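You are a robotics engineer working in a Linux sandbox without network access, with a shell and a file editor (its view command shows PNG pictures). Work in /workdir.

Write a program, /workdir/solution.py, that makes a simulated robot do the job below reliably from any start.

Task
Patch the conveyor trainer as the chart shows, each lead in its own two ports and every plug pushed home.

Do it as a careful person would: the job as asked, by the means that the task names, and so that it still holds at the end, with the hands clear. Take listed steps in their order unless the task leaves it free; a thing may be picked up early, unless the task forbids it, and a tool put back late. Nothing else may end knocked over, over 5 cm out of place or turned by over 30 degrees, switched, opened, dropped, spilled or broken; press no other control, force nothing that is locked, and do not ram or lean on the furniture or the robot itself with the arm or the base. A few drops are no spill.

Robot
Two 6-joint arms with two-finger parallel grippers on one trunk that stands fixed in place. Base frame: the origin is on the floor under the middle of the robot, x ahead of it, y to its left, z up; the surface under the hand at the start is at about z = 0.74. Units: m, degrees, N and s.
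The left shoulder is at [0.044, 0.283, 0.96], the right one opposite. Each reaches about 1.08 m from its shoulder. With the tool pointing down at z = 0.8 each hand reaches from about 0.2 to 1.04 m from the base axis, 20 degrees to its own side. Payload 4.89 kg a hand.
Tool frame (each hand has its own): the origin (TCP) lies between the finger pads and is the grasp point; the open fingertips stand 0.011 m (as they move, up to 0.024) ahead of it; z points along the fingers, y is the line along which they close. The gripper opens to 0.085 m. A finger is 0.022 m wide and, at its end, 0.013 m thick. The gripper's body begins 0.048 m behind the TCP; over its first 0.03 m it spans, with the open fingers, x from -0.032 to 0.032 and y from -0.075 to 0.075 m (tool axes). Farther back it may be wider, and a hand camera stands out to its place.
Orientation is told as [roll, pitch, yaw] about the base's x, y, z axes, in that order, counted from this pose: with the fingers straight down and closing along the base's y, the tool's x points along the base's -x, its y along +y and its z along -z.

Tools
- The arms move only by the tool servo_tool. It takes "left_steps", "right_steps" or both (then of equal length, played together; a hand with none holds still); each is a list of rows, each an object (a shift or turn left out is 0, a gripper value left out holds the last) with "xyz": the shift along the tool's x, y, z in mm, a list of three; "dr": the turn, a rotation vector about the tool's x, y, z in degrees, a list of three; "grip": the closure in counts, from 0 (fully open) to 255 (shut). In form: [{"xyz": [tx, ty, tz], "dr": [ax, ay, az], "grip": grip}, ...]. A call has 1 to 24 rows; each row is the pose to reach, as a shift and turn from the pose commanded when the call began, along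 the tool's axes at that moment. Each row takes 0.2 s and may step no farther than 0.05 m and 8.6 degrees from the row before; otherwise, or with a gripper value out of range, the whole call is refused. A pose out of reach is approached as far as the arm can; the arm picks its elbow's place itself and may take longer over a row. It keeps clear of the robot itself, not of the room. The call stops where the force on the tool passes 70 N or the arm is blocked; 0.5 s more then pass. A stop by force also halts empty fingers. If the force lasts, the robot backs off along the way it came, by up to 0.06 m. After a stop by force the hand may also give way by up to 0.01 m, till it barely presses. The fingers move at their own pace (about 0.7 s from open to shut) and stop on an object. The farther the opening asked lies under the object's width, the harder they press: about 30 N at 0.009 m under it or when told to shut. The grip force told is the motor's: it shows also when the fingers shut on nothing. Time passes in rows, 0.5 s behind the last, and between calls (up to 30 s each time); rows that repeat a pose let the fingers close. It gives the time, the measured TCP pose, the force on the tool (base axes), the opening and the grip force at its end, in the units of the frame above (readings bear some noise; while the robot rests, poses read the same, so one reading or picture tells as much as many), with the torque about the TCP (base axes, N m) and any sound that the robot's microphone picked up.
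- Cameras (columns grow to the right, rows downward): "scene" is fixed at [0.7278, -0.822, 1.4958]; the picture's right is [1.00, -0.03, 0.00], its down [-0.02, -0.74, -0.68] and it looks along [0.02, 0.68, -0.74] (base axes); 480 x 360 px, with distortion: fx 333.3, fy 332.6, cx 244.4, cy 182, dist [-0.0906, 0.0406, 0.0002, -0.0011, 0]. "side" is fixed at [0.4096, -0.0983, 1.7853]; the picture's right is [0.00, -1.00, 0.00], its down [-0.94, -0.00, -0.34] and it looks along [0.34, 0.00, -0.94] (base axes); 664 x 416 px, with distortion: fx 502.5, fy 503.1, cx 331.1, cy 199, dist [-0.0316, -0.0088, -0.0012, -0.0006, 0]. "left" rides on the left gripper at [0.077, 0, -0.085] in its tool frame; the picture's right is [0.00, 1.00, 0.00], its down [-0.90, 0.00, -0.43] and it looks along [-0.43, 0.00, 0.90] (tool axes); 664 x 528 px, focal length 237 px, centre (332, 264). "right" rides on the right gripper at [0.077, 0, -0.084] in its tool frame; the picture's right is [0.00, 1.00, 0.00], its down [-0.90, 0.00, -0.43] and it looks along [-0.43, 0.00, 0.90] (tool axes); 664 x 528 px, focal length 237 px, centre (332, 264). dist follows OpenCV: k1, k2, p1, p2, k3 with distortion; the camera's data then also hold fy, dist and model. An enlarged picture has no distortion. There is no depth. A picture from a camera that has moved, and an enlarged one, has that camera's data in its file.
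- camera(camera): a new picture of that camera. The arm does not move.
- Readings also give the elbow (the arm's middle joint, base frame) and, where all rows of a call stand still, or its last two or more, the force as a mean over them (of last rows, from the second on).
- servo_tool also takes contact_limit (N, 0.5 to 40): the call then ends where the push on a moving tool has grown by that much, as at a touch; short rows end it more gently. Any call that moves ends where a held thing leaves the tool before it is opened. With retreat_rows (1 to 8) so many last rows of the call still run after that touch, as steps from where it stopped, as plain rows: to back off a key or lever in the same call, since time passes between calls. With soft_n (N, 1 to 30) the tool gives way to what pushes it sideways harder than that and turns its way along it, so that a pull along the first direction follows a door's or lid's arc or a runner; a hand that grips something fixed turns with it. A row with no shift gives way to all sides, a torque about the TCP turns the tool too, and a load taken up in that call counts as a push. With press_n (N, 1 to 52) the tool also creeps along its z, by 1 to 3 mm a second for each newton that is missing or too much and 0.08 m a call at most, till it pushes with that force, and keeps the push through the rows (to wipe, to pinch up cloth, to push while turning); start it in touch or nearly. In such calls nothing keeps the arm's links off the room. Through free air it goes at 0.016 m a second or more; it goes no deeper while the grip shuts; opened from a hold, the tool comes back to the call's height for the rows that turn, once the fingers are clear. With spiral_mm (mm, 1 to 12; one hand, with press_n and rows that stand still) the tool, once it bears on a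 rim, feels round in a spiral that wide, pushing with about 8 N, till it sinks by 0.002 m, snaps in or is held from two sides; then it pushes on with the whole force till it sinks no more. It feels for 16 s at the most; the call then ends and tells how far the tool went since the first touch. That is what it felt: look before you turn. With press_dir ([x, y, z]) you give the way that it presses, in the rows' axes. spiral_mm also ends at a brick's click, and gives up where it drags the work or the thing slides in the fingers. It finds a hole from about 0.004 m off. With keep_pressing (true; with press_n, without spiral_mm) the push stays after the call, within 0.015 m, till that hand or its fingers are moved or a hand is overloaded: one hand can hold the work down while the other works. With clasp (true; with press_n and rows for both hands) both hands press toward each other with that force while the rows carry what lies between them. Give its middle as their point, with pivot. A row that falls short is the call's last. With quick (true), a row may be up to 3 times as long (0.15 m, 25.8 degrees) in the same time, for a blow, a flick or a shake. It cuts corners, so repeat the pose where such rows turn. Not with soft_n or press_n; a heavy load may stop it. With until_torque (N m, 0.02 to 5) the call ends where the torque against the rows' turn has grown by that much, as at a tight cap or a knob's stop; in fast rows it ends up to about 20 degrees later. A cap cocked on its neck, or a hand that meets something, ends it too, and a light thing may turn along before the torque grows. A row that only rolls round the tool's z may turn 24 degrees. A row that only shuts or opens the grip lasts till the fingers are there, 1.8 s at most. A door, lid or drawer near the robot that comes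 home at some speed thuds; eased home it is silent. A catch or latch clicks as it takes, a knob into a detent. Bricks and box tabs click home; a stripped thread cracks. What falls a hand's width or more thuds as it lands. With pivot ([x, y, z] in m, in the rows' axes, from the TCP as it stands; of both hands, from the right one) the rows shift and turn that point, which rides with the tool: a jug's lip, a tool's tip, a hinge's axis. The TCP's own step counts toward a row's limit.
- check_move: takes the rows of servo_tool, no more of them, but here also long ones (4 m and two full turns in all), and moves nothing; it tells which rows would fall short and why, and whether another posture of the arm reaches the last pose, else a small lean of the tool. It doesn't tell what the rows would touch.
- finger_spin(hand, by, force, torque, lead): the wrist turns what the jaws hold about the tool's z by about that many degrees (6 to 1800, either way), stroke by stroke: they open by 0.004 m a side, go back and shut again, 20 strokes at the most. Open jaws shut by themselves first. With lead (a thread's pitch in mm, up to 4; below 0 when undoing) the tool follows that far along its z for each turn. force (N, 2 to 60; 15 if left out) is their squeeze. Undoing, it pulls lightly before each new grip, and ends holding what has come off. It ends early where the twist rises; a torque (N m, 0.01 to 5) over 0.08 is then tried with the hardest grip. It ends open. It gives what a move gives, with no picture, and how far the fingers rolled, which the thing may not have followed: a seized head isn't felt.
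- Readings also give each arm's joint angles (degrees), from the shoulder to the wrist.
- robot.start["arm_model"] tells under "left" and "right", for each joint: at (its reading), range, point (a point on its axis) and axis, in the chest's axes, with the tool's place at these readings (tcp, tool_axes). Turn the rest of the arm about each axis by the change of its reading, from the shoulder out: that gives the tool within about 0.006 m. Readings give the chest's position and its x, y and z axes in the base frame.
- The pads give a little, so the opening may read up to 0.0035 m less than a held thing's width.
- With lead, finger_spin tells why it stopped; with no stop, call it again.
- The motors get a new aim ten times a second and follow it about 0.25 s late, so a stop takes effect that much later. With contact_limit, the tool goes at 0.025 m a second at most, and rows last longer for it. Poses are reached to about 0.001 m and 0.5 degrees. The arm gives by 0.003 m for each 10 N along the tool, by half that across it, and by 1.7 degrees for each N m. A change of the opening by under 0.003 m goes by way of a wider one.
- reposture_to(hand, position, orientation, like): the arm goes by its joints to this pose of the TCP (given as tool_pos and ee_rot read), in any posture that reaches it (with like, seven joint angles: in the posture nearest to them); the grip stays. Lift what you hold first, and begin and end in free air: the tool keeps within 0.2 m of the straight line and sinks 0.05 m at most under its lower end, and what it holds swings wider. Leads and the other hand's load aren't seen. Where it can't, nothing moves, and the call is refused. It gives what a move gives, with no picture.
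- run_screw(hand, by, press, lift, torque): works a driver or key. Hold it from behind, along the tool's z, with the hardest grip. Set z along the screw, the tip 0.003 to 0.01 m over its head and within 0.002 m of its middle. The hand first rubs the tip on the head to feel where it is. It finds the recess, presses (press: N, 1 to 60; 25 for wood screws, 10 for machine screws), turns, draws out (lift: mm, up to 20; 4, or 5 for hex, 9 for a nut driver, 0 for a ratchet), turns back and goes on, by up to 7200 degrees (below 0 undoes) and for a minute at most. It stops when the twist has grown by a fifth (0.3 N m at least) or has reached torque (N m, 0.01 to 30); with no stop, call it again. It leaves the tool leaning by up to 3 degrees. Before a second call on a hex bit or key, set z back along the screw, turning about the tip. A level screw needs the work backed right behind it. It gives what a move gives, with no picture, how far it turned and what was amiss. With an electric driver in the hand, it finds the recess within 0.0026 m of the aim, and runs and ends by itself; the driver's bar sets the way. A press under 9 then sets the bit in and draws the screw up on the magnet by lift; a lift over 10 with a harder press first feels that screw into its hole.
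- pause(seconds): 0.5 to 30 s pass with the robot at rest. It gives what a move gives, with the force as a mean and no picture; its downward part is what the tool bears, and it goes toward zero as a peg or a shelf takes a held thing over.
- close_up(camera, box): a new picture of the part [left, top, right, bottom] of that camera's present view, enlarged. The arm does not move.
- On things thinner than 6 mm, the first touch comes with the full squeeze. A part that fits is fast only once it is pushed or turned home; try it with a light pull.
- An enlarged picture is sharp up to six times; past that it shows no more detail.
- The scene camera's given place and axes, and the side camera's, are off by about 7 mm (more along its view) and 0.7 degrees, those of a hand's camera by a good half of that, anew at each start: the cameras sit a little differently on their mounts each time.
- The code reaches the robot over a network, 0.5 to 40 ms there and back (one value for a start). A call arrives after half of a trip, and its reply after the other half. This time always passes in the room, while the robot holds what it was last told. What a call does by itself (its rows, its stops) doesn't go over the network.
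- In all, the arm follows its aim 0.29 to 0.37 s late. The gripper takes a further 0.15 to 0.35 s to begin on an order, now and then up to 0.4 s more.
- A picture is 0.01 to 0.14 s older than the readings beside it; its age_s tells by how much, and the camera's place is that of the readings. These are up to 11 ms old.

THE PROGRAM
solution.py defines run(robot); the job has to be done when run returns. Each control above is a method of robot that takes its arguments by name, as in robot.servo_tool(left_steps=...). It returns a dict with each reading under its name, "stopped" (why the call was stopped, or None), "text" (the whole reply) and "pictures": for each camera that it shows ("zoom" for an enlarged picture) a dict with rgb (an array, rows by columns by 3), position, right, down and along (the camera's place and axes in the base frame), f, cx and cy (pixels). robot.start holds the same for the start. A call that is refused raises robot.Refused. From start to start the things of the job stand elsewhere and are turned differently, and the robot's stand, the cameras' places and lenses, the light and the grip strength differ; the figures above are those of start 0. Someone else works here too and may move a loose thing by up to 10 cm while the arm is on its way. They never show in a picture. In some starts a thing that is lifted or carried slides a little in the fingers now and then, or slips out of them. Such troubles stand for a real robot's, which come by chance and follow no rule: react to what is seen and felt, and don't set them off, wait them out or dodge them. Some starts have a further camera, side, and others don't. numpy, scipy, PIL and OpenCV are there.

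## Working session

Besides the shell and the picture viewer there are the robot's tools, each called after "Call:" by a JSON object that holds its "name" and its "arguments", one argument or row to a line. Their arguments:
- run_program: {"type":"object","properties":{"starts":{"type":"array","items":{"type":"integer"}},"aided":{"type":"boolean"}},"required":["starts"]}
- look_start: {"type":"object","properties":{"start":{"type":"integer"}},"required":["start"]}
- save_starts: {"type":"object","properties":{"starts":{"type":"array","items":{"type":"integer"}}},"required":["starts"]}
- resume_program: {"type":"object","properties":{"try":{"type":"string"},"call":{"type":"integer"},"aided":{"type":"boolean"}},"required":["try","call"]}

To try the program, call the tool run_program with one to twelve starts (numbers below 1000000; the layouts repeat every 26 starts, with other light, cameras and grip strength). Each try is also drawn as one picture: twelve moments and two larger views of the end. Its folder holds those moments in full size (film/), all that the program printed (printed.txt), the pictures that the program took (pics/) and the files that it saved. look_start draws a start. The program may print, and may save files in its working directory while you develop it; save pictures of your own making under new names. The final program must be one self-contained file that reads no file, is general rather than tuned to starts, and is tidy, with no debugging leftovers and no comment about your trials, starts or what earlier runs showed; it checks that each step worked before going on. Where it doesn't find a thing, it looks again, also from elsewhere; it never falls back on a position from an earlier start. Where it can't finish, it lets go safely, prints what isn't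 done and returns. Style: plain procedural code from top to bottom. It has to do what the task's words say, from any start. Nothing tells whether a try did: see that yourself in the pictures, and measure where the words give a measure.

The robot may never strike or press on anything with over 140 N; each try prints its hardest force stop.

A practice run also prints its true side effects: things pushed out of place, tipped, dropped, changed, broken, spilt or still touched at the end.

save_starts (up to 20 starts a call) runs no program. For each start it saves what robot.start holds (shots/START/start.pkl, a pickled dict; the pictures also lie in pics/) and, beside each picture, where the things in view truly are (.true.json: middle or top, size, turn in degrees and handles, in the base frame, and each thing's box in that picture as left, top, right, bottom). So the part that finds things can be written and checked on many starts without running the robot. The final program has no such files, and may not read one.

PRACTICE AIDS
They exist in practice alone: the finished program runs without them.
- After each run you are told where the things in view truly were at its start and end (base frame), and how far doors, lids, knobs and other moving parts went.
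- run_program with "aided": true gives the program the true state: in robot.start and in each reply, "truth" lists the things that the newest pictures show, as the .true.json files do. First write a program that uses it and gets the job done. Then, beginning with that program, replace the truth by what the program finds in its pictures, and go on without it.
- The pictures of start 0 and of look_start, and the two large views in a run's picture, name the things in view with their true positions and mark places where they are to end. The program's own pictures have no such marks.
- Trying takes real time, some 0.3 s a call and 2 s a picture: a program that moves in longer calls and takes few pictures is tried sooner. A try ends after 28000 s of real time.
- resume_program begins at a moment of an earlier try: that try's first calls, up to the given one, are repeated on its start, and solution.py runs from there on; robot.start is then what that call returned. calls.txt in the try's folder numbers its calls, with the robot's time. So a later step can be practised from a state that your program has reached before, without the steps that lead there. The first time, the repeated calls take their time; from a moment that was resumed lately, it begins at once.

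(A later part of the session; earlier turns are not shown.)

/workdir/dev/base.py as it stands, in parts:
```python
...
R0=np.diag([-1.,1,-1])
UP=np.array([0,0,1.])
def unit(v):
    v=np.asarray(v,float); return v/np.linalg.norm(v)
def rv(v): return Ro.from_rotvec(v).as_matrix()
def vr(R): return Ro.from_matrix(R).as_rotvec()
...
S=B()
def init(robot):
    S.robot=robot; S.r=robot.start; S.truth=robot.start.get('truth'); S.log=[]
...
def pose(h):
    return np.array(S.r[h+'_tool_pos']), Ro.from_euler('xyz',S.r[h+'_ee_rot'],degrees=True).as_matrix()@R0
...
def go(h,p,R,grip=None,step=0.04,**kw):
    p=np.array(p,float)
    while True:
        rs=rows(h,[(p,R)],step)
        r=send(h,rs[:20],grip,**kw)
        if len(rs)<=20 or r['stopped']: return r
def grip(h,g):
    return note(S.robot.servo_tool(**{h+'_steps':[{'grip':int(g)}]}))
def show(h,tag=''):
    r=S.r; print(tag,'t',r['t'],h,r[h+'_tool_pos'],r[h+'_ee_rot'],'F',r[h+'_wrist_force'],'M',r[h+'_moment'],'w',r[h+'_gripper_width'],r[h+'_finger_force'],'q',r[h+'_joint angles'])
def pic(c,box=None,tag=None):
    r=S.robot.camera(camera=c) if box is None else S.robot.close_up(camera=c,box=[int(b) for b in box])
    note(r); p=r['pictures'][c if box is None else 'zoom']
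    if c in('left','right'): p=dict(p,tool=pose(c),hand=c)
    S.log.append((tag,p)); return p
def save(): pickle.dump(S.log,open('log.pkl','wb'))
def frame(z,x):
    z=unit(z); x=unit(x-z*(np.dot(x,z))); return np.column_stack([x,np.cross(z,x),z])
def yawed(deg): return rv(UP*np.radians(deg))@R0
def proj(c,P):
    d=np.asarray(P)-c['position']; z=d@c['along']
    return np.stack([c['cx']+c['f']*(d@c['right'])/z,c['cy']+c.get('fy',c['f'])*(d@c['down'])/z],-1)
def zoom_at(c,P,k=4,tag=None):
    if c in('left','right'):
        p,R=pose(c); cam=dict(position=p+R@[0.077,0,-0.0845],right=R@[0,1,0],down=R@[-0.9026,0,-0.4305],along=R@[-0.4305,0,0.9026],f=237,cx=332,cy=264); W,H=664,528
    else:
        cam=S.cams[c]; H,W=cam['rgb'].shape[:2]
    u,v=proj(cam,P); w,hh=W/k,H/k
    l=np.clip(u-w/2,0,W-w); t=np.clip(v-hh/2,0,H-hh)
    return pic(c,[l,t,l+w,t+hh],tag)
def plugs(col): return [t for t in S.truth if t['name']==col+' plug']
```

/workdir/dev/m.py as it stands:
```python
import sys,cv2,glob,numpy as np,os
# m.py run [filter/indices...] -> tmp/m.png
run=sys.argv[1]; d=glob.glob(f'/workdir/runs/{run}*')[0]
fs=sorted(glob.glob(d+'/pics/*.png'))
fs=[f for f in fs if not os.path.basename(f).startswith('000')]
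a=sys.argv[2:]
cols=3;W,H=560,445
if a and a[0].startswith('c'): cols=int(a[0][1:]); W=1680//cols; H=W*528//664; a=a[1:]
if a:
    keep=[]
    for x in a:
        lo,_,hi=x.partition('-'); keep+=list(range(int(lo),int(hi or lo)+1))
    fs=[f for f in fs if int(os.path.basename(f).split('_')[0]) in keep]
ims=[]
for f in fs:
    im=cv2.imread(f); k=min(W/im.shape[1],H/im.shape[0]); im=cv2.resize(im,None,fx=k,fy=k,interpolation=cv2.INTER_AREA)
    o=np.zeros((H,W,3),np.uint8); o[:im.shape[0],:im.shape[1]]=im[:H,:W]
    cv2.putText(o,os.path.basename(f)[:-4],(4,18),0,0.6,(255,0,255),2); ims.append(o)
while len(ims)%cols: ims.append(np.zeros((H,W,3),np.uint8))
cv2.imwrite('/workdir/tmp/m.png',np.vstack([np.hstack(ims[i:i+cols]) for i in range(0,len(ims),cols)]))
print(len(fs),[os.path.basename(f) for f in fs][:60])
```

View /workdir/tmp/m.png

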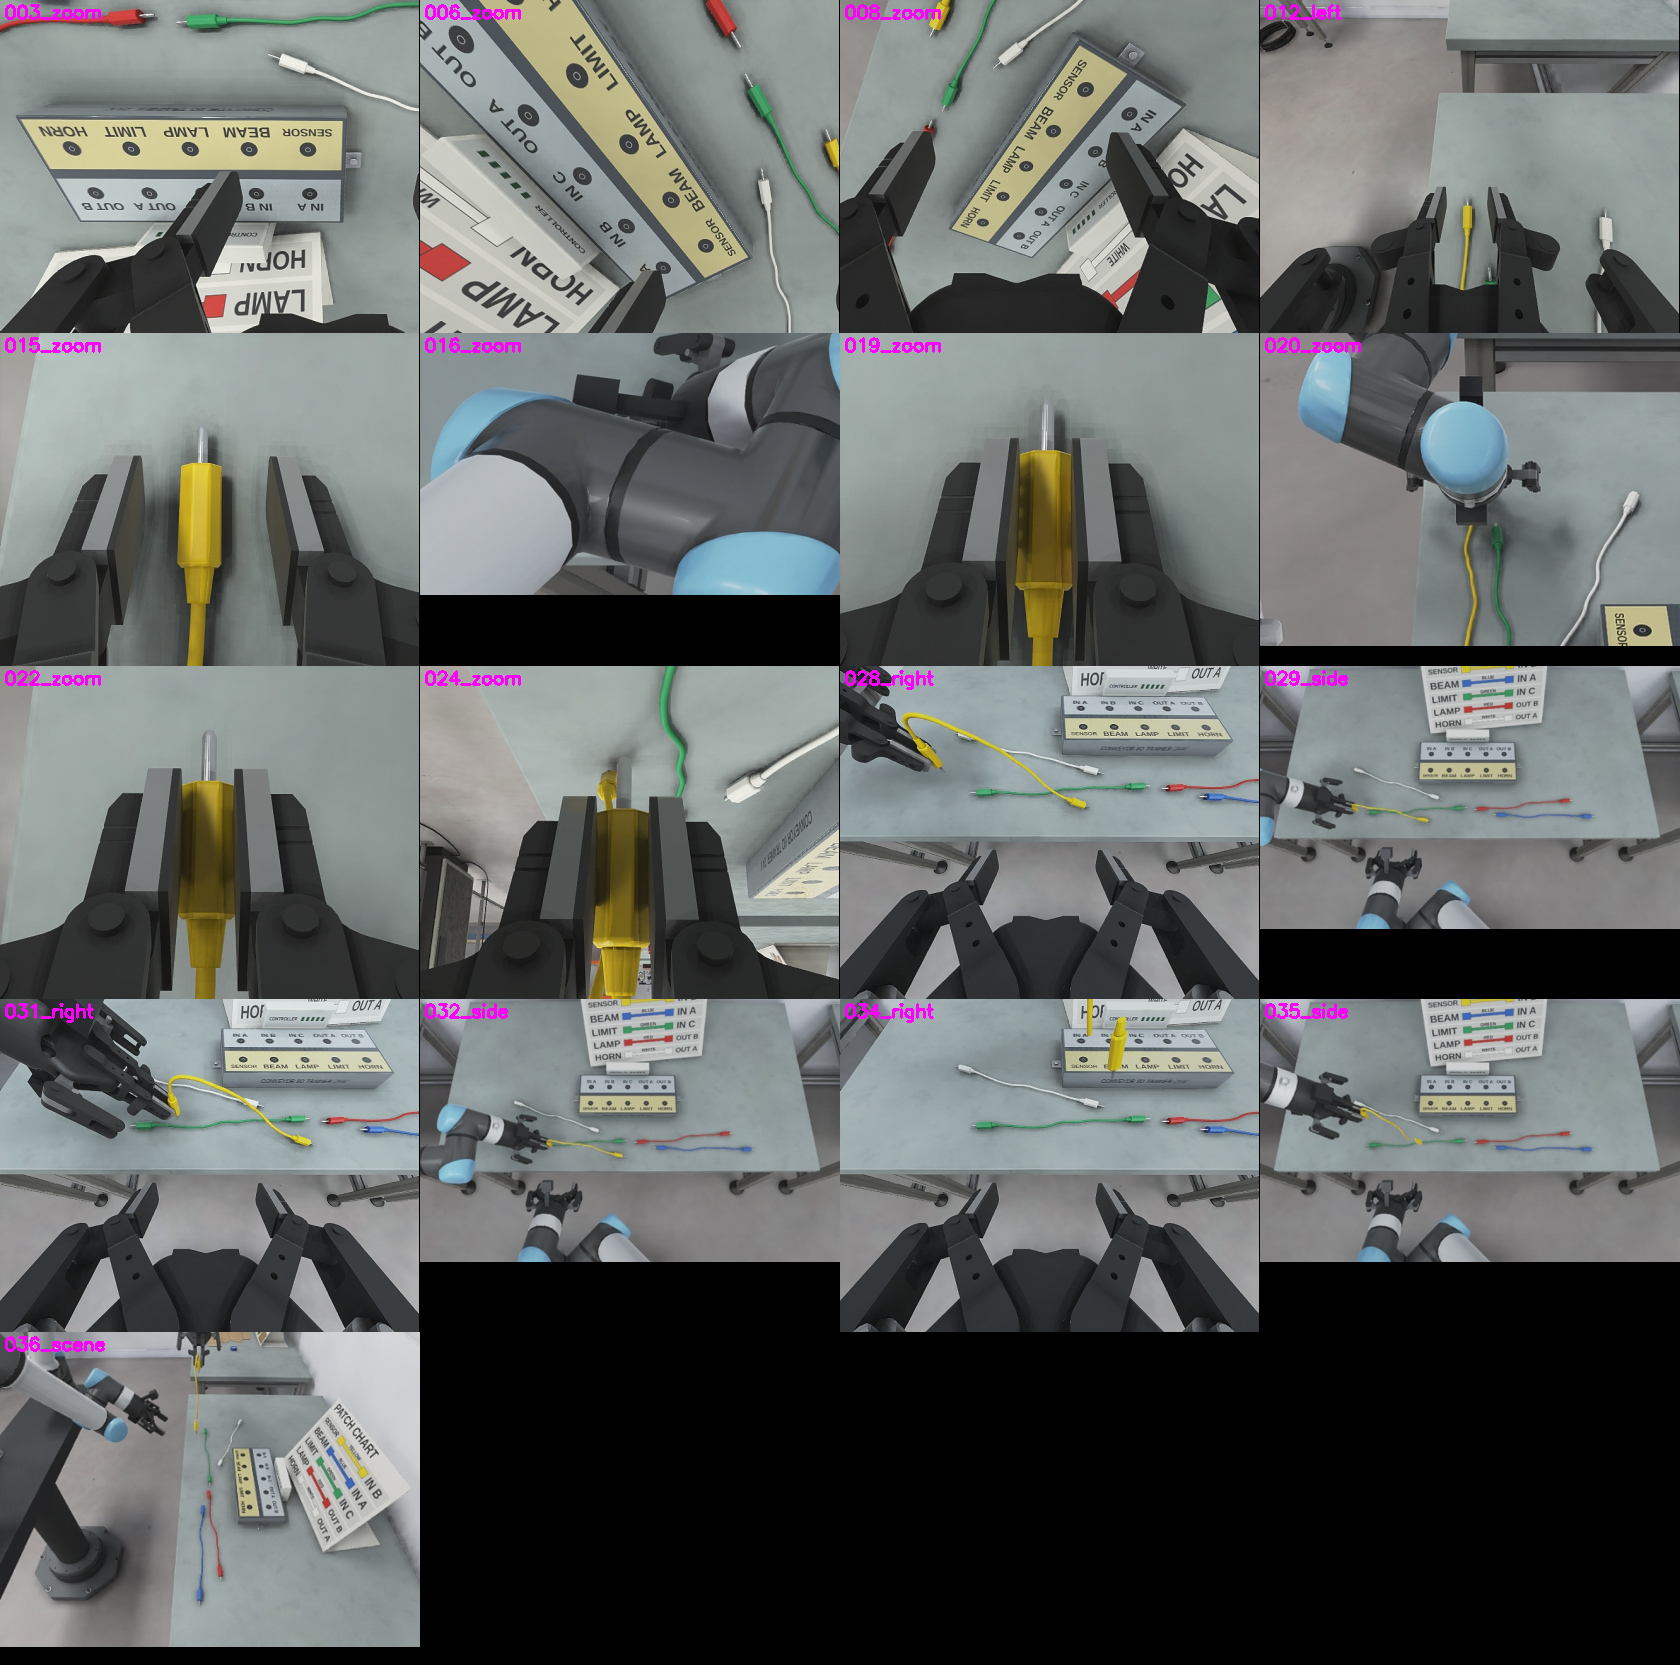

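```bash
cd /workdir; cat >> dev/base.py <<'E'
CAM_T=np.array([0.0768,0,-0.0843]); CAM_R=np.array([[0,1,0],[-0.9026,0,-0.4305],[-0.4305,0,0.9026]]).T
def lean(az,th):
    l=np.array([np.cos(np.radians(az)),np.sin(np.radians(az)),0]); t=np.radians(th)
    return frame(-UP*np.cos(t)-l*np.sin(t),l*np.cos(t)-UP*np.sin(t))
def aim(P,R,dist,up=15):
    d=CAM_R@np.array([0,-np.sin(np.radians(up)),np.cos(np.radians(up))])
    return np.asarray(P)-R@(CAM_T+d*dist)
E
cat > solution.py <<'E'
import sys; sys.path.insert(0,'/workdir/dev')
from base import *
def run(robot):
    init(robot); S.cams=robot.start['pictures']
    box=np.array([0.885,-0.09,0.775])
    go('left',[0.55,0.4,1.05],R0)
    for h,az0 in(('right',200),('left',150)):
        for az,th,d in [(0,5,0.3),(0,25,0.25),(-45,25,0.25),(45,25,0.25),(0,42,0.25),(20,15,0.2)]:
            R=lean(az0+az,th); p=aim(box,R,d)
            go(h,p,R,grip=0); show(h); print('   want',p)
            zoom_at(h,box,1.5,'box')
        if h=='right':
            R=lean(200,40); go(h,aim(box+[-0.03,0,0],R,0.2,0),R); show(h); zoom_at(h,box+[-0.03,0,0],6,'port')
            go('right',[0.55,-0.45,1.05],R0)
    save()
E
```

```text
(no output)
```

Call:
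{"name": "run_program", "arguments": {
  "starts": [0],
  "aided": true
}}

```text
start 0: the program ran to its end; ended at 34 s after 28 calls; force stops 0; side effects: none; picture: runs/006_start0/film.png
truly, at the start (base frame, m): yellow lead middle [0.688, 0.159, 0.743]; yellow plug middle [0.69, 0.307, 0.746], turned 180.0 degrees; yellow plug middle [0.686, 0.01, 0.746], turned 180.0 degrees; blue lead middle [0.705, -0.358, 0.743]; blue plug middle [0.708, -0.21, 0.746], turned 179.0 degrees; blue plug middle [0.702, -0.507, 0.746], turned 179.0 degrees; green lead middle [0.724, 0.075, 0.743]; green plug middle [0.717, 0.223, 0.746], turned -176.0 degrees; green plug middle [0.732, -0.074, 0.746], turned -176.0 degrees; red lead middle [0.744, -0.29, 0.743]; red plug middle [0.729, -0.143, 0.746], turned -174.0 degrees; red plug middle [0.758, -0.438, 0.746], turned -174.0 degrees; white lead middle [0.821, 0.151, 0.743]; white plug middle [0.872, 0.291, 0.746], turned 161.0 degrees; white plug middle [0.772, 0.011, 0.746], turned 161.0 degrees
truly, at the end (base frame, m): yellow lead middle [0.688, 0.159, 0.743]; yellow plug middle [0.69, 0.307, 0.746], turned 180.0 degrees; yellow plug middle [0.686, 0.01, 0.746], turned 180.0 degrees; blue lead middle [0.705, -0.358, 0.743]; blue plug middle [0.708, -0.21, 0.746], turned 179.0 degrees; blue plug middle [0.702, -0.507, 0.746], turned 179.0 degrees; green lead middle [0.724, 0.075, 0.743]; green plug middle [0.717, 0.223, 0.746], turned -176.0 degrees; green plug middle [0.732, -0.074, 0.746], turned -176.0 degrees; red lead middle [0.744, -0.29, 0.743]; red plug middle [0.729, -0.143, 0.746], turned -174.0 degrees; red plug middle [0.758, -0.438, 0.746], turned -174.0 degrees; white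 lead middle [0.821, 0.151, 0.743]; white plug middle [0.872, 0.291, 0.746], turned 161.0 degrees; white plug middle [0.772, 0.011, 0.746], turned 161.0 degrees; patch chart middle [1.14, -0.159, 0.873], turned -83.0 degrees
 t 4.5 right [0.8879, -0.0886, 0.9845] [-0.2, -5.0, 19.9] F [-0.2, -0.6, -0.2] M [0.03, 0.02, 0.02] w 0.0854 0.0 q [13.1, 61.3, 0.0, 20.7, 87.0, 89.7, -6.8]
   want [ 0.8885 -0.0887  0.9868]
 t 5.7 right [0.8479, -0.1045, 0.9361] [0.4, -25.1, 19.7] F [0.0, -0.5, -0.1] M [0.03, 0.0, 0.02] w 0.0854 0.1 q [11.7, 42.3, 0.0, 71.9, 139.1, 86.2, -7.3]
   want [ 0.8475 -0.1037  0.9346]
 t 7.5 right [0.8498, -0.0719, 0.9353] [-0.4, -25.1, -24.5] F [0.6, 0.4, -0.1] M [0.01, 0.03, -0.01] w 0.0854 0.0 q [19.7, 48.8, 0.0, 58.6, 125.7, 107.5, 41.4]
   want [ 0.8488 -0.0731  0.9346]
 t 10.5 right [0.8688, -0.1277, 0.9342] [-0.2, -25.1, 64.8] F [-0.8, 0.9, 0.6] M [-0.04, 0.0, -0.02] w 0.0854 0.0 q [4.9, 46.5, 0.0, 61.8, 121.7, 68.4, -57.3]
   want [ 0.8681 -0.1262  0.9346]
 t 12.6 right [0.804, -0.1197, 0.9164] [0.5, -41.9, 19.9] F [-0.7, 1.2, 0.1] M [-0.02, 0.03, -0.02] w 0.0854 0.0 q [10.3, 38.0, 0.0, 94.5, 174.1, 83.1, -7.1]
   want [ 0.8053 -0.119   0.9159]
 t 14.2 right [0.8918, -0.0814, 0.8923] [-0.2, -14.6, 40.1] F [-0.1, 0.7, -0.3] M [-0.01, 0.01, 0.02] w 0.0854 0.1 q [11.7, 55.8, 0.0, 48.2, 117.0, 83.2, -27.6]
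   want [ 0.8926 -0.0836  0.894 ]
 t 15.8 right [0.7905, -0.1127, 0.8439] [0.0, -40.5, 19.9] F [0.8, -0.1, -0.3] M [0.0, -0.01, -0.02] w 0.0854 0.0 q [11.3, 43.9, 0.0, 96.4, 180.5, 84.6, -6.6]
 t 22.5 left [0.8429, -0.0245, 0.995] [-0.3, -4.4, -25.7] F [0.0, 0.3, 0.8] M [0.02, -0.03, 0.02] w 0.0854 0.1 q [20.9, 69.7, 0.0, 2.2, 76.5, 89.4, -4.9]
   want [ 0.8882 -0.0918  0.9868]
 t 24.1 left [0.8493, -0.0709, 0.9339] [0.2, -25.3, -30.2] F [-0.2, 0.3, 0.2] M [-0.01, 0.03, 0.03] w 0.0854 0.0 q [22.8, 54.1, 0.0, 50.3, 129.5, 87.0, -6.7]
   want [ 0.8504 -0.07    0.9346]
 t 25.9 left [0.8747, -0.0519, 0.9335] [-0.2, -24.8, -75.3] F [0.3, 0.1, 0.4] M [0.0, 0.0, -0.03] w 0.0854 0.1 q [16.4, 61.7, 0.0, 32.9, 107.8, 68.9, -56.4]
   want [ 0.8747 -0.0514  0.9346]
 t 29.2 left [0.847, -0.0978, 0.9363] [-0.2, -24.8, 15.3] F [0.8, 0.7, -0.2] M [0.02, -0.02, -0.01] w 0.0854 0.0 q [29.5, 63.7, 0.0, 29.8, 111.7, 107.1, 42.1]
   want [ 0.8464 -0.1003  0.9346]
 t 31.2 left [0.8113, -0.0481, 0.916] [0.1, -42.1, -30.0] F [-0.4, 0.3, 0.5] M [0.0, 0.0, 0.0] w 0.0854 0.0 q [21.7, 47.2, 0.0, 77.1, 166.0, 84.6, -6.2]
   want [ 0.8115 -0.0476  0.9159]
 t 33.6 left [0.8912, -0.0897, 0.8952] [-0.1, -16.3, -11.0] F [-0.1, -0.4, -0.1] M [-0.04, 0.01, 0.02] w 0.0854 0.0 q [24.6, 78.8, 0.0, 2.9, 97.5, 93.7, 13.0]
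   want [ 0.8948 -0.0917  0.894 ]
```

```bash
cd /workdir; python3 dev/m.py 006 c4
```

```text
13 ['003_zoom.png', '006_zoom.png', '008_zoom.png', '010_zoom.png', '013_zoom.png', '015_zoom.png', '017_zoom.png', '021_zoom.png', '024_zoom.png', '026_zoom.png', '029_zoom.png', '031_zoom.png', '033_zoom.png']
```

View /workdir/tmp/m.png

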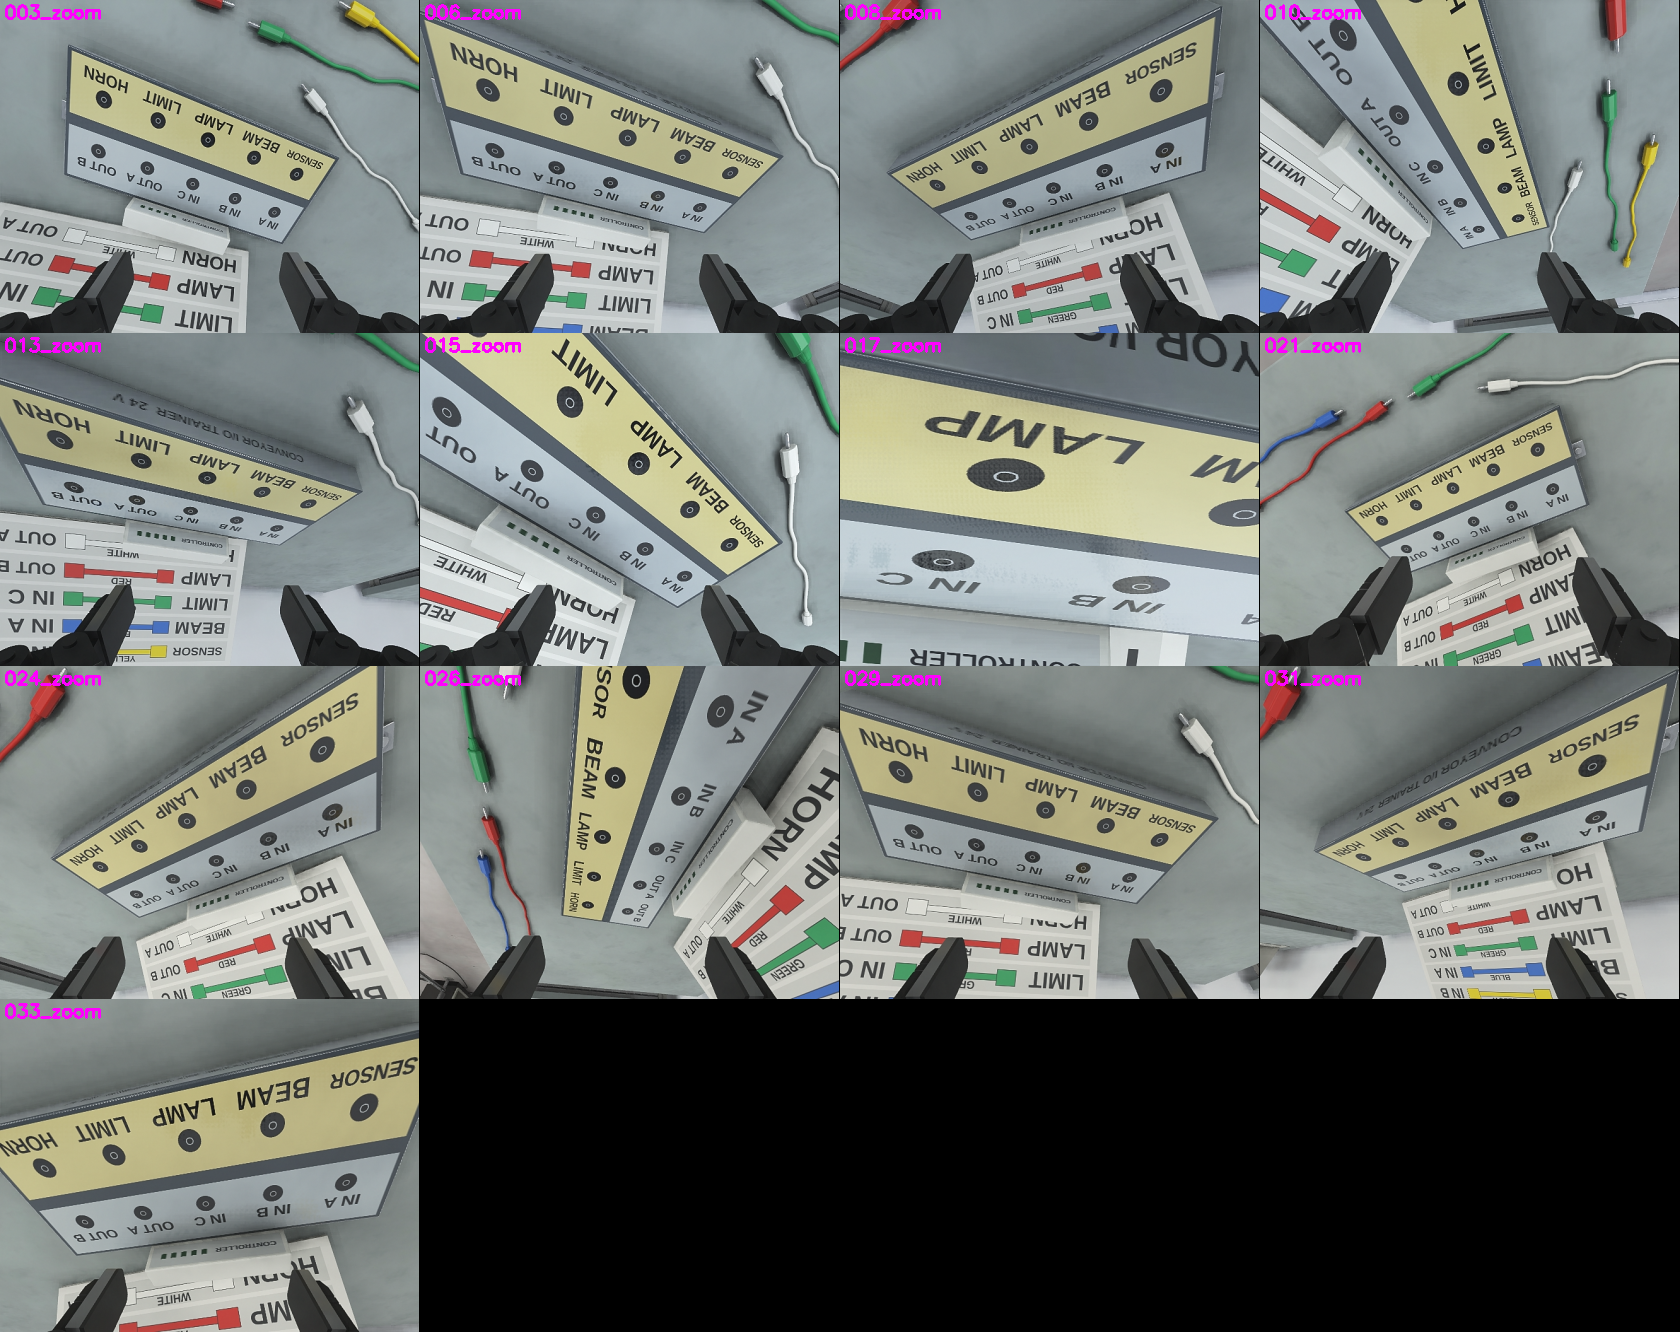

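```bash
cd /workdir; cat > dev/ports.py <<'E'
from base import *
from scipy.optimize import least_squares
def flat(c,o,ex,ey,nx,ny,res):
    i,j=np.meshgrid(np.arange(nx)-(nx-1)/2,np.arange(ny)-(ny-1)/2)
    P=o+res*(i[...,None]*ex+j[...,None]*ey); uv=proj(c,P).astype(np.float32)
    uv[(P-c['position'])@c['along']<0.02]=-9
    return cv2.remap(c['rgb'],uv[...,0],uv[...,1],cv2.INTER_LINEAR),P
def hit(c,uv,z):
    uv=np.asarray(uv,float); d=c['along']+(uv[...,:1]-c['cx'])/c['f']*c['right']+(uv[...,1:]-c['cy'])/c['f']*c['down']
    return c['position']+d*((z-c['position'][2])/d[...,2:])
def discs(c,o,z):
    im,P=flat(c,np.array([*o,z]),np.array([0,-1.,0]),np.array([-1.,0,0]),500,360,0.001)
    g=cv2.cvtColor(im,cv2.COLOR_RGB2GRAY).astype(np.float32)
    y,x=np.mgrid[-12:13,-12:13]; r=np.hypot(x,y); T=np.clip(r-8,0,1).astype(np.float32)
    m=cv2.matchTemplate(g,T,cv2.TM_CCOEFF_NORMED,mask=(r<=12).astype(np.float32)); m=np.nan_to_num(m,nan=0,posinf=0,neginf=0)
    pk=(m==cv2.dilate(m,np.ones((15,15))))&(m>0.6)
    return P[12:-12,12:-12][pk],m[pk],im
def centre(c,P):
    for it in range(2):
        im,G=flat(c,P,np.array([1.,0,0]),np.array([0,1.,0]),121,121,0.00025)
        g=cv2.cvtColor(im,cv2.COLOR_RGB2GRAY).astype(np.float32)
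        an=np.linspace(0,2*np.pi,48,endpoint=False); rr=np.arange(20,48,0.5)
        pol=cv2.remap(g,(60+np.outer(np.cos(an),rr)).astype(np.float32),(60+np.outer(np.sin(an),rr)).astype(np.float32),cv2.INTER_LINEAR)
        d=np.diff(cv2.GaussianBlur(pol,(9,1),2),axis=1); k=d.argmax(1); r=rr[k]+0.25
        X=np.c_[r*np.cos(an),r*np.sin(an)]*0.25
        f=least_squares(lambda v:np.linalg.norm(X-v[:2],axis=1)-v[2],[0,0,8.5],loss='cauchy',f_scale=0.3)
        P=P+np.array([*f.x[:2],0])/1000
    return P,f.x[2],np.mean(np.abs(f.fun)<0.5)
if __name__=='__main__':
    import sys
    L=[p for t,p in pickle.load(open(sys.argv[1],'rb')) if t=='box']
    obs=[]
    lat=np.array([[(i-.5)*0.056,(2-j)*0.06,0] for i in (0,1) for j in range(5)])
    for n,c in enumerate(L):
        P,m,im=discs(c,[0.885,-0.09],0.775)
        if n==0: cv2.imwrite('/workdir/tmp/f.png',cv2.resize(im[...,::-1],None,fx=2,fy=2)); print(P,m)
        for p in P:
            d=np.linalg.norm(lat+[0.885,-0.09,0.775]-p,axis=1)
            if d.min()<0.02:
                q,r,ok=centre(c,p)
                if ok>0.8: obs.append((n,d.argmin(),proj(c,q),r))
    print(len(obs),np.mean([o[3] for o in obs]))
    N=np.array([o[0] for o in obs]);K=np.array([o[1] for o in obs]);UV=np.array([o[2] for o in obs])
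    def res(v,free):
        out=[]
        pts=v[:3]+(lat*[v[4],v[5],1])@rv(UP*v[3]).T
        for n,c in enumerate(L):
            e=v[6:13] if c['hand']=='left' else v[13:20]; w=v[20+6*n:26+6*n]
            p,R=c['tool']; R=rv(w[3:])@R; p=p+w[:3]; Rc=R@CAM_R@rv(e[3:6])
            cam=dict(c,position=p+R@(CAM_T+e[:3]),right=Rc[:,0],down=Rc[:,1],along=Rc[:,2],f=c['f']*(1+e[6]))
            out.append(((proj(cam,pts[K[N==n]])-UV[N==n])/0.3).ravel()); out.append(w/np.array([4e-4]*3+[np.radians(0.1)]*3))
        for e in (v[6:13],v[13:20]): out.append(e/np.array([4e-3]*3+[0.01]*3+[free]))
        return np.concatenate(out)
    for free in (1e-5,0.02):
        v0=np.zeros(20+6*len(L)); v0[:6]=[0.885,-0.09,0.775,0,1,1]
        f=least_squares(res,v0,args=(free,)); v=f.x; sd=np.sqrt(np.diag(np.linalg.inv(f.jac.T@f.jac)))
        print('box',v[:4],v[4]*56,v[5]*60,'rms',np.sqrt(np.mean(f.fun**2)),sd[:6]*1000)
        print('L',v[6:13]*1000,sd[6:13]*1000); print('R',v[13:20]*1000); print((v[20:].reshape(-1,6)*1000).round(2))
    for c in L:
        p,R=c['tool']; print(1000*R.T@(c['position']-p), 1000*vr((R@CAM_R).T@np.column_stack([c['right'],c['down'],c['along']])))
E
cd dev; python3 ports.py ../runs/006_start0/log.pkl
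```

```text
[[ 0.9315  0.1185  0.775 ]
 [ 0.9155  0.0195  0.775 ]
 [ 0.9155 -0.0425  0.775 ]
 [ 0.9155 -0.1045  0.775 ]
 [ 0.9155 -0.1665  0.775 ]
 [ 0.9145 -0.2285  0.775 ]
 [ 0.8555  0.0195  0.775 ]
 [ 0.8555 -0.0425  0.775 ]
 [ 0.8555 -0.1035  0.775 ]
 [ 0.8555 -0.1665  0.775 ]
 [ 0.8545 -0.2285  0.775 ]] [0.6091 0.9188 0.9433 0.93   0.9183 0.9065 0.9217 0.9166 0.9181 0.9017 0.8968]
104 8.892554439501266
box [ 0.8897 -0.0999  0.7764  0.0004] 62.05542518869774 64.0575559638267 rms 0.4475217206143838 [0.297  0.3128 0.7486 2.8661 4.2512 4.0092]
L [ 1.7872  1.0201  2.0251 -3.542   3.9234 -6.0523  0.    ] [0.5869 0.5768 1.0051 1.5205 2.3537 2.1507 0.01  ]
R [ -0.0681   1.3446 -11.5466 -14.2393   5.6346  -3.1486   0.    ]
[[-0.12  0.12  0.37 -0.5   0.47  0.54]
 [ 0.38  0.08  0.43 -0.87 -0.75  0.96]
 [ 0.05 -0.44 -1.02 -0.2   0.62  0.1 ]
 [-0.4   0.03  0.08  0.8   0.98  0.61]
 [-0.24  0.   -0.1   1.15  0.08 -1.01]
 [ 0.09 -0.14  0.34  0.14 -0.3  -0.63]
 [ 0.57 -0.16 -0.02 -0.11 -2.34 -0.6 ]
 [-0.47  0.35  0.04  0.8   1.58 -0.2 ]
 [-0.08  0.49  0.57  0.6   0.21  1.66]
 [ 0.12  0.31  0.05 -0.02 -0.39  1.28]
 [ 0.21 -0.59 -0.33 -0.08 -0.01 -1.67]
 [-0.12 -0.06 -0.41 -0.41  0.09 -0.66]]
box [ 0.8897 -0.0998  0.7764  0.0002] 61.972723144257934 63.96468447165448 rms 0.44228484063440066 [0.297  0.3159 0.7504 2.8723 4.4414 4.2331]
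L [ 1.9601  1.0618  1.9472 -3.5028  3.7476 -5.8557  2.5772] [0.6082 0.5796 1.0277 1.5215 2.3601 2.1575 2.2759]
R [ -0.0454   1.3865 -11.2571 -14.2832   5.5262  -3.0463   0.6974]
[[-0.12  0.12  0.35 -0.46  0.46  0.52]
 [ 0.37  0.08  0.43 -0.87 -0.74  0.97]
 [ 0.03 -0.43 -1.01 -0.19  0.67  0.01]
 [-0.38  0.06  0.06  0.83  0.94  0.65]
 [-0.24  0.01 -0.11  1.1   0.12 -0.99]
 [ 0.1  -0.15  0.39  0.18 -0.33 -0.61]
 [ 0.57 -0.16  0.05 -0.24 -2.42 -0.63]
 [-0.47  0.35  0.03  0.84  1.6  -0.23]
 [-0.08  0.46  0.5   0.56  0.21  1.57]
 [ 0.1   0.31  0.08 -0.02 -0.32  1.45]
 [ 0.22 -0.6  -0.35  0.04  0.11 -1.67]
 [-0.11 -0.05 -0.4  -0.43 -0.   -0.65]]
[ 76.3114   0.4755 -86.0807] [ 0.2603 -1.4162 -1.1257]
[ 76.2422  -0.6379 -84.4196] [-2.2621 -0.8545 -1.1241]
[ 76.2266  -0.1208 -84.407 ] [-0.8721  0.0101 -1.6647]
[ 76.7722   1.4139 -84.9981] [-2.6332 -1.094   0.1002]
[ 77.3415   1.4714 -86.9852] [-1.2366 -0.6528 -0.6621]
[ 76.2434  -0.948  -85.476 ] [-1.4311  1.2615  0.2406]
[ 75.6319   0.5735 -83.7534] [-2.7855 -0.6855  2.057 ]
[ 77.2657  -0.3483 -84.7507] [ 3.1113 -0.7237 -0.8604]
[ 77.4975  -0.0641 -84.2792] [-0.3581  1.0514 -0.1669]
[ 76.4862   0.3216 -84.6945] [ 0.759   1.2635 -1.2456]
[ 78.0565   0.0101 -84.0071] [ 0.2488 -0.0221  0.2792]
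[ 77.7025  -0.9491 -83.2534] [-1.1484  0.9437  0.2238]
```

View /workdir/tmp/f.png

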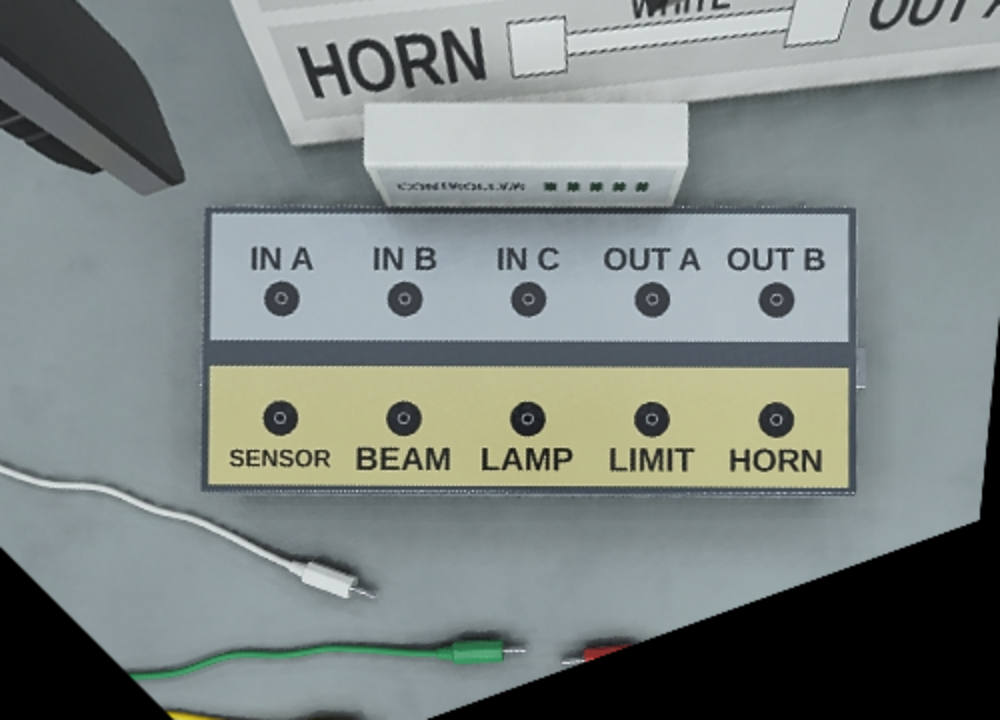

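```bash
cd /workdir; cat > solution.py <<'E'
import sys; sys.path.insert(0,'/workdir/dev')
from base import *
def run(robot):
    init(robot); S.cams=robot.start['pictures']
    go('right',[0.6,-0.45,1.05],R0)
    go('left',[0.7,0.2,0.95],yawed(-90),grip=170)
    c=np.array([0.69,0.307,0.746]); a=unit([0.005,1,0]); th=np.radians(40)
    R=frame(a*np.cos(th)-UP*np.sin(th),UP)
    corner=np.array([c[0],c[1],0.7410])-a*0.005
    p=corner-R@[-0.011,0,0.024]
    go('left',p+UP*0.08,R); go('left',p+UP*0.01,R); show('left')
    go('left',p,R,step=0.005); show('left'); print(p); zoom_at('left',c,4,'pre')
    grip('left',255); show('left'); zoom_at('left',c,4,'held')
    p,R=pose('left'); tip=R.T@(c+a*0.0255-p); print('tip',tip)
    go('left',p+UP*0.1,R)
    R2=lean(150,40); port=np.array([0.9207,-0.0359,0.7764])
    go('left',[0.72,0.2,0.88],lean(110,40))
    go('left',port+UP*0.05-R2@tip,R2); show('left')
    go('left',port+UP*0.006-R2@tip,R2,step=0.015); show('left')
    go('left',port+UP*0.006-R2@tip,R2,step=0.015); show('left')
    zoom_at('left',port+UP*0.02,4,'above'); print(plugs('yellow'))
    Rr=lean(240,40); go('right',aim(port,Rr,0.25,20),Rr); show('right'); pic('right'); zoom_at('right',port+UP*0.02,6,'side')
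    for dz in (0.002,0,-0.002,-0.004,-0.007,-0.01,-0.013):
        r=go('left',port+UP*dz-R2@tip,R2,contact_limit=25); show('left',dz); print([l for l in r['text'].split('\n') if not l.startswith(('left_','right_','chest','t:'))])
        if dz in(-0.002,-0.007,-0.013) or r['stopped']: zoom_at('right',port+UP*0.02,6,'side'); print(plugs('yellow'))
        if r['stopped']: break
    save()
E
```

```text
(no output)
```

Call:
{"name": "run_program", "arguments": {
  "starts": [0],
  "aided": true
}}

```text
start 0: the program ran to its end; ended at 28 s after 27 calls; force stops 0; side effects: io yellow lead a is still touched; picture: runs/007_start0/film.png
truly, at the start (base frame, m): yellow lead middle [0.688, 0.159, 0.743]; yellow plug middle [0.69, 0.307, 0.746], turned 180.0 degrees; yellow plug middle [0.686, 0.01, 0.746], turned 180.0 degrees; blue lead middle [0.705, -0.358, 0.743]; blue plug middle [0.708, -0.21, 0.746], turned 179.0 degrees; blue plug middle [0.702, -0.507, 0.746], turned 179.0 degrees; green lead middle [0.724, 0.075, 0.743]; green plug middle [0.717, 0.223, 0.746], turned -176.0 degrees; green plug middle [0.732, -0.074, 0.746], turned -176.0 degrees; red lead middle [0.744, -0.29, 0.743]; red plug middle [0.729, -0.143, 0.746], turned -174.0 degrees; red plug middle [0.758, -0.438, 0.746], turned -174.0 degrees; white lead middle [0.821, 0.151, 0.743]; white plug middle [0.872, 0.291, 0.746], turned 161.0 degrees; white plug middle [0.772, 0.011, 0.746], turned 161.0 degrees
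truly, at the end (base frame, m): yellow lead middle [0.859, -0.078, 0.803]; yellow plug middle [0.921, -0.036, 0.792], turned -30.0 degrees; yellow plug middle [0.749, -0.038, 0.751], turned -168.0 degrees; blue lead middle [0.705, -0.358, 0.743]; blue plug middle [0.708, -0.21, 0.746], turned 179.0 degrees; blue plug middle [0.702, -0.507, 0.746], turned 179.0 degrees; green lead middle [0.728, 0.074, 0.743]; green plug middle [0.717, 0.222, 0.746], turned -178.0 degrees; green plug middle [0.733, -0.073, 0.746], turned 94.0 degrees; red lead middle [0.744, -0.29, 0.743]; red plug middle [0.729, -0.143, 0.746], turned -174.0 degrees; red plug middle [0.758, -0.438, 0.746], turned -174.0 degrees; white lead middle [0.821, 0.151, 0.743]; white plug middle [0.872, 0.291, 0.746], turned 161.0 degrees; white plug middle [0.772, 0.011, 0.746], turned 161.0 degrees; patch chart middle [1.14, -0.159, 0.873], turned -83.0 degrees
 -48.1]
0.002 t 23.3 left [0.9054, -0.0263, 0.8249] [-0.2, -39.6, -29.6] F [0.9, -1.4, -0.6] M [0.0, -0.02, 0.02] w 0.0119 29.5 q [17.8, 63.1, 0.0, 58.3, 160.5, 82.3, -9.2]
["left joints allow a turn about the tool's z of: [160.0, -180.0]"]
0 t 24.1 left [0.905, -0.0275, 0.8192] [0.1, -40.1, -30.4] F [-0.5, 0.2, 0.1] M [-0.01, -0.02, 0.0] w 0.0119 29.2 q [17.9, 63.5, 0.0, 58.8, 161.7, 82.1, -9.6]
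["left joints allow a turn about the tool's z of: [160.0, -180.0]"]
-0.002 t 24.8 left [0.905, -0.0273, 0.8189] [-0.4, -40.4, -29.5] F [0.2, 0.2, 0.8] M [0.03, -0.01, 0.0] w 0.0119 30.1 q [17.8, 63.5, 0.0, 59.0, 162.2, 82.1, -8.9]
["left joints allow a turn about the tool's z of: [160.0, -180.0]"]
[{'name': 'yellow plug', 'centre': [0.921, -0.037, 0.8], 'size': [0.012, 0.012, 0.051], 'yaw': -30.0, 'tilt': 1, 'foot_top_z': [0.775, 0.826]}, {'name': 'yellow plug', 'centre': [0.749, -0.038, 0.751], 'size': [0.012, 0.012, 0.051], 'yaw': -167.0, 'tilt': 75, 'foot_top_z': [0.737, 0.765]}]
-0.004 t 25.6 left [0.9065, -0.0267, 0.8166] [0.3, -39.7, -30.1] F [0.2, 2.8, 1.6] M [0.11, -0.03, 0.07] w 0.0119 29.8 q [17.9, 63.8, 0.0, 58.5, 161.5, 82.4, -9.5]
["left joints allow a turn about the tool's z of: [160.0, -180.0]"]
-0.007 t 26.6 left [0.9055, -0.027, 0.8137] [0.6, -40.4, -30.3] F [5.5, 4.6, 2.0] M [0.1, -0.27, 0.13] w 0.0119 29.8 q [18.0, 64.0, 0.0, 58.9, 162.7, 82.6, -9.5]
["left joints allow a turn about the tool's z of: [160.0, -180.0]"]
[{'name': 'yellow plug', 'centre': [0.921, -0.036, 0.795], 'size': [0.012, 0.012, 0.051], 'yaw': -30.0, 'tilt': 1, 'foot_top_z': [0.77, 0.821]}, {'name': 'yellow plug', 'centre': [0.749, -0.038, 0.751], 'size': [0.012, 0.012, 0.051], 'yaw': -168.0, 'tilt': 75, 'foot_top_z': [0.737, 0.765]}]
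-0.01 t 27.5 left [0.9056, -0.0268, 0.8116] [0.2, -40.3, -30.3] F [4.7, 5.8, 5.2] M [0.24, -0.27, 0.16] w 0.0119 29.5 q [17.8, 64.1, 0.0, 58.8, 162.5, 82.2, -9.6]
["left joints allow a turn about the tool's z of: [160.0, -180.0]"]
-0.013 t 28.2 left [0.9057, -0.0267, 0.8108] [0.0, -40.2, -29.7] F [2.8, 8.6, 9.4] M [0.24, -0.28, 0.14] w 0.0119 29.9 q [17.9, 64.3, 0.0, 58.6, 162.5, 82.5, -9.1]
["left joints allow a turn about the tool's z of: [160.0, -180.0]"]
[{'name': 'yellow plug', 'centre': [0.921, -0.036, 0.792], 'size': [0.012, 0.012, 0.051], 'yaw': -30.0, 'tilt': 1, 'foot_top_z': [0.766, 0.818]}, {'name': 'yellow plug', 'centre': [0.749, -0.038, 0.751], 'size': [0.012, 0.012, 0.051], 'yaw': -168.0, 'tilt': 75, 'foot_top_z': [0.737, 0.765]}]
```

```bash
cd /workdir; cat runs/007*/printed.txt; python3 dev/m.py 007 c3
```

```text
 t 7.4 left [0.6918, 0.2924, 0.7744] [-0.3, 50.3, -90.2] F [-0.1, -1.2, 0.5] M [-0.02, -0.02, -0.03] w 0.0279 0.1 q [15.5, 49.2, 0.0, 85.9, 117.2, 137.8, -66.6]
 t 8.4 left [0.6896, 0.2888, 0.764] [-0.3, 49.7, -90.3] F [-0.2, 0.3, 0.7] M [-0.01, 0.0, 0.02] w 0.0279 0.2 q [15.6, 49.8, 0.0, 86.4, 118.5, 137.2, -66.8]
[0.6899 0.2907 0.7649]
 t 9.8 left [0.6895, 0.2888, 0.7639] [-0.3, 49.7, -90.3] F [-0.4, -0.7, 0.6] M [-0.01, 0.0, 0.03] w 0.0119 29.2 q [15.6, 49.8, 0.0, 86.4, 118.5, 137.2, -66.8]
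tip [0.0146 0.0006 0.0449]
 t 16.6 left [0.9057, -0.0284, 0.8696] [0.1, -40.1, -30.2] F [-0.2, 0.4, -0.2] M [0.02, 0.0, 0.01] w 0.0119 29.9 q [17.8, 59.5, 0.0, 58.6, 157.5, 82.1, -9.6]
 t 17.8 left [0.9052, -0.0274, 0.8272] [0.1, -40.1, -29.8] F [-0.5, -0.2, 0.1] M [0.0, 0.04, -0.01] w 0.0119 30.3 q [18.0, 62.8, 0.0, 58.8, 161.2, 82.5, -9.1]
 t 18.6 left [0.9052, -0.0283, 0.8269] [0.1, -40.1, -30.2] F [-0.8, -0.5, -0.2] M [-0.02, 0.02, 0.04] w 0.0119 29.8 q [17.9, 62.9, 0.0, 58.6, 160.9, 82.2, -9.5]
[{'name': 'yellow plug', 'centre': [0.921, -0.038, 0.809], 'size': [0.012, 0.012, 0.051], 'yaw': -30.0, 'tilt': 1, 'foot_top_z': [0.783, 0.834]}, {'name': 'yellow plug', 'centre': [0.749, -0.038, 0.751], 'size': [0.012, 0.012, 0.051], 'yaw': -167.0, 'tilt': 75, 'foot_top_z': [0.737, 0.765]}]
 t 22.4 right [0.8913, -0.0933, 0.9346] [-0.2, -40.3, 60.1] F [-0.7, 0.4, 0.4] M [0.02, -0.03, -0.01] w 0.0854 0.1 q [4.4, 48.5, 0.0, 66.4, 140.5, 58.0, -48.1]
0.002 t 23.3 left [0.9054, -0.0263, 0.8249] [-0.2, -39.6, -29.6] F [0.9, -1.4, -0.6] M [0.0, -0.02, 0.02] w 0.0119 29.5 q [17.8, 63.1, 0.0, 58.3, 160.5, 82.3, -9.2]
["left joints allow a turn about the tool's z of: [160.0, -180.0]"]
0 t 24.1 left [0.905, -0.0275, 0.8192] [0.1, -40.1, -30.4] F [-0.5, 0.2, 0.1] M [-0.01, -0.02, 0.0] w 0.0119 29.2 q [17.9, 63.5, 0.0, 58.8, 161.7, 82.1, -9.6]
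["left joints allow a turn about the tool's z of: [160.0, -180.0]"]
-0.002 t 24.8 left [0.905, -0.0273, 0.8189] [-0.4, -40.4, -29.5] F [0.2, 0.2, 0.8] M [0.03, -0.01, 0.0] w 0.0119 30.1 q [17.8, 63.5, 0.0, 59.0, 162.2, 82.1, -8.9]
["left joints allow a turn about the tool's z of: [160.0, -180.0]"]
[{'name': 'yellow plug', 'centre': [0.921, -0.037, 0.8], 'size': [0.012, 0.012, 0.051], 'yaw': -30.0, 'tilt': 1, 'foot_top_z': [0.775, 0.826]}, {'name': 'yellow plug', 'centre': [0.749, -0.038, 0.751], 'size': [0.012, 0.012, 0.051], 'yaw': -167.0, 'tilt': 75, 'foot_top_z': [0.737, 0.765]}]
-0.004 t 25.6 left [0.9065, -0.0267, 0.8166] [0.3, -39.7, -30.1] F [0.2, 2.8, 1.6] M [0.11, -0.03, 0.07] w 0.0119 29.8 q [17.9, 63.8, 0.0, 58.5, 161.5, 82.4, -9.5]
["left joints allow a turn about the tool's z of: [160.0, -180.0]"]
-0.007 t 26.6 left [0.9055, -0.027, 0.8137] [0.6, -40.4, -30.3] F [5.5, 4.6, 2.0] M [0.1, -0.27, 0.13] w 0.0119 29.8 q [18.0, 64.0, 0.0, 58.9, 162.7, 82.6, -9.5]
["left joints allow a turn about the tool's z of: [160.0, -180.0]"]
[{'name': 'yellow plug', 'centre': [0.921, -0.036, 0.795], 'size': [0.012, 0.012, 0.051], 'yaw': -30.0, 'tilt': 1, 'foot_top_z': [0.77, 0.821]}, {'name': 'yellow plug', 'centre': [0.749, -0.038, 0.751], 'size': [0.012, 0.012, 0.051], 'yaw': -168.0, 'tilt': 75, 'foot_top_z': [0.737, 0.765]}]
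-0.01 t 27.5 left [0.9056, -0.0268, 0.8116] [0.2, -40.3, -30.3] F [4.7, 5.8, 5.2] M [0.24, -0.27, 0.16] w 0.0119 29.5 q [17.8, 64.1, 0.0, 58.8, 162.5, 82.2, -9.6]
["left joints allow a turn about the tool's z of: [160.0, -180.0]"]
-0.013 t 28.2 left [0.9057, -0.0267, 0.8108] [0.0, -40.2, -29.7] F [2.8, 8.6, 9.4] M [0.24, -0.28, 0.14] w 0.0119 29.9 q [17.9, 64.3, 0.0, 58.6, 162.5, 82.5, -9.1]
["left joints allow a turn about the tool's z of: [160.0, -180.0]"]
[{'name': 'yellow plug', 'centre': [0.921, -0.036, 0.792], 'size': [0.012, 0.012, 0.051], 'yaw': -30.0, 'tilt': 1, 'foot_top_z': [0.766, 0.818]}, {'name': 'yellow plug', 'centre': [0.749, -0.038, 0.751], 'size': [0.012, 0.012, 0.051], 'yaw': -168.0, 'tilt': 75, 'foot_top_z': [0.737, 0.765]}]
8 ['007_zoom.png', '009_zoom.png', '016_zoom.png', '019_right.png', '020_zoom.png', '024_zoom.png', '027_zoom.png', '031_zoom.png']
```

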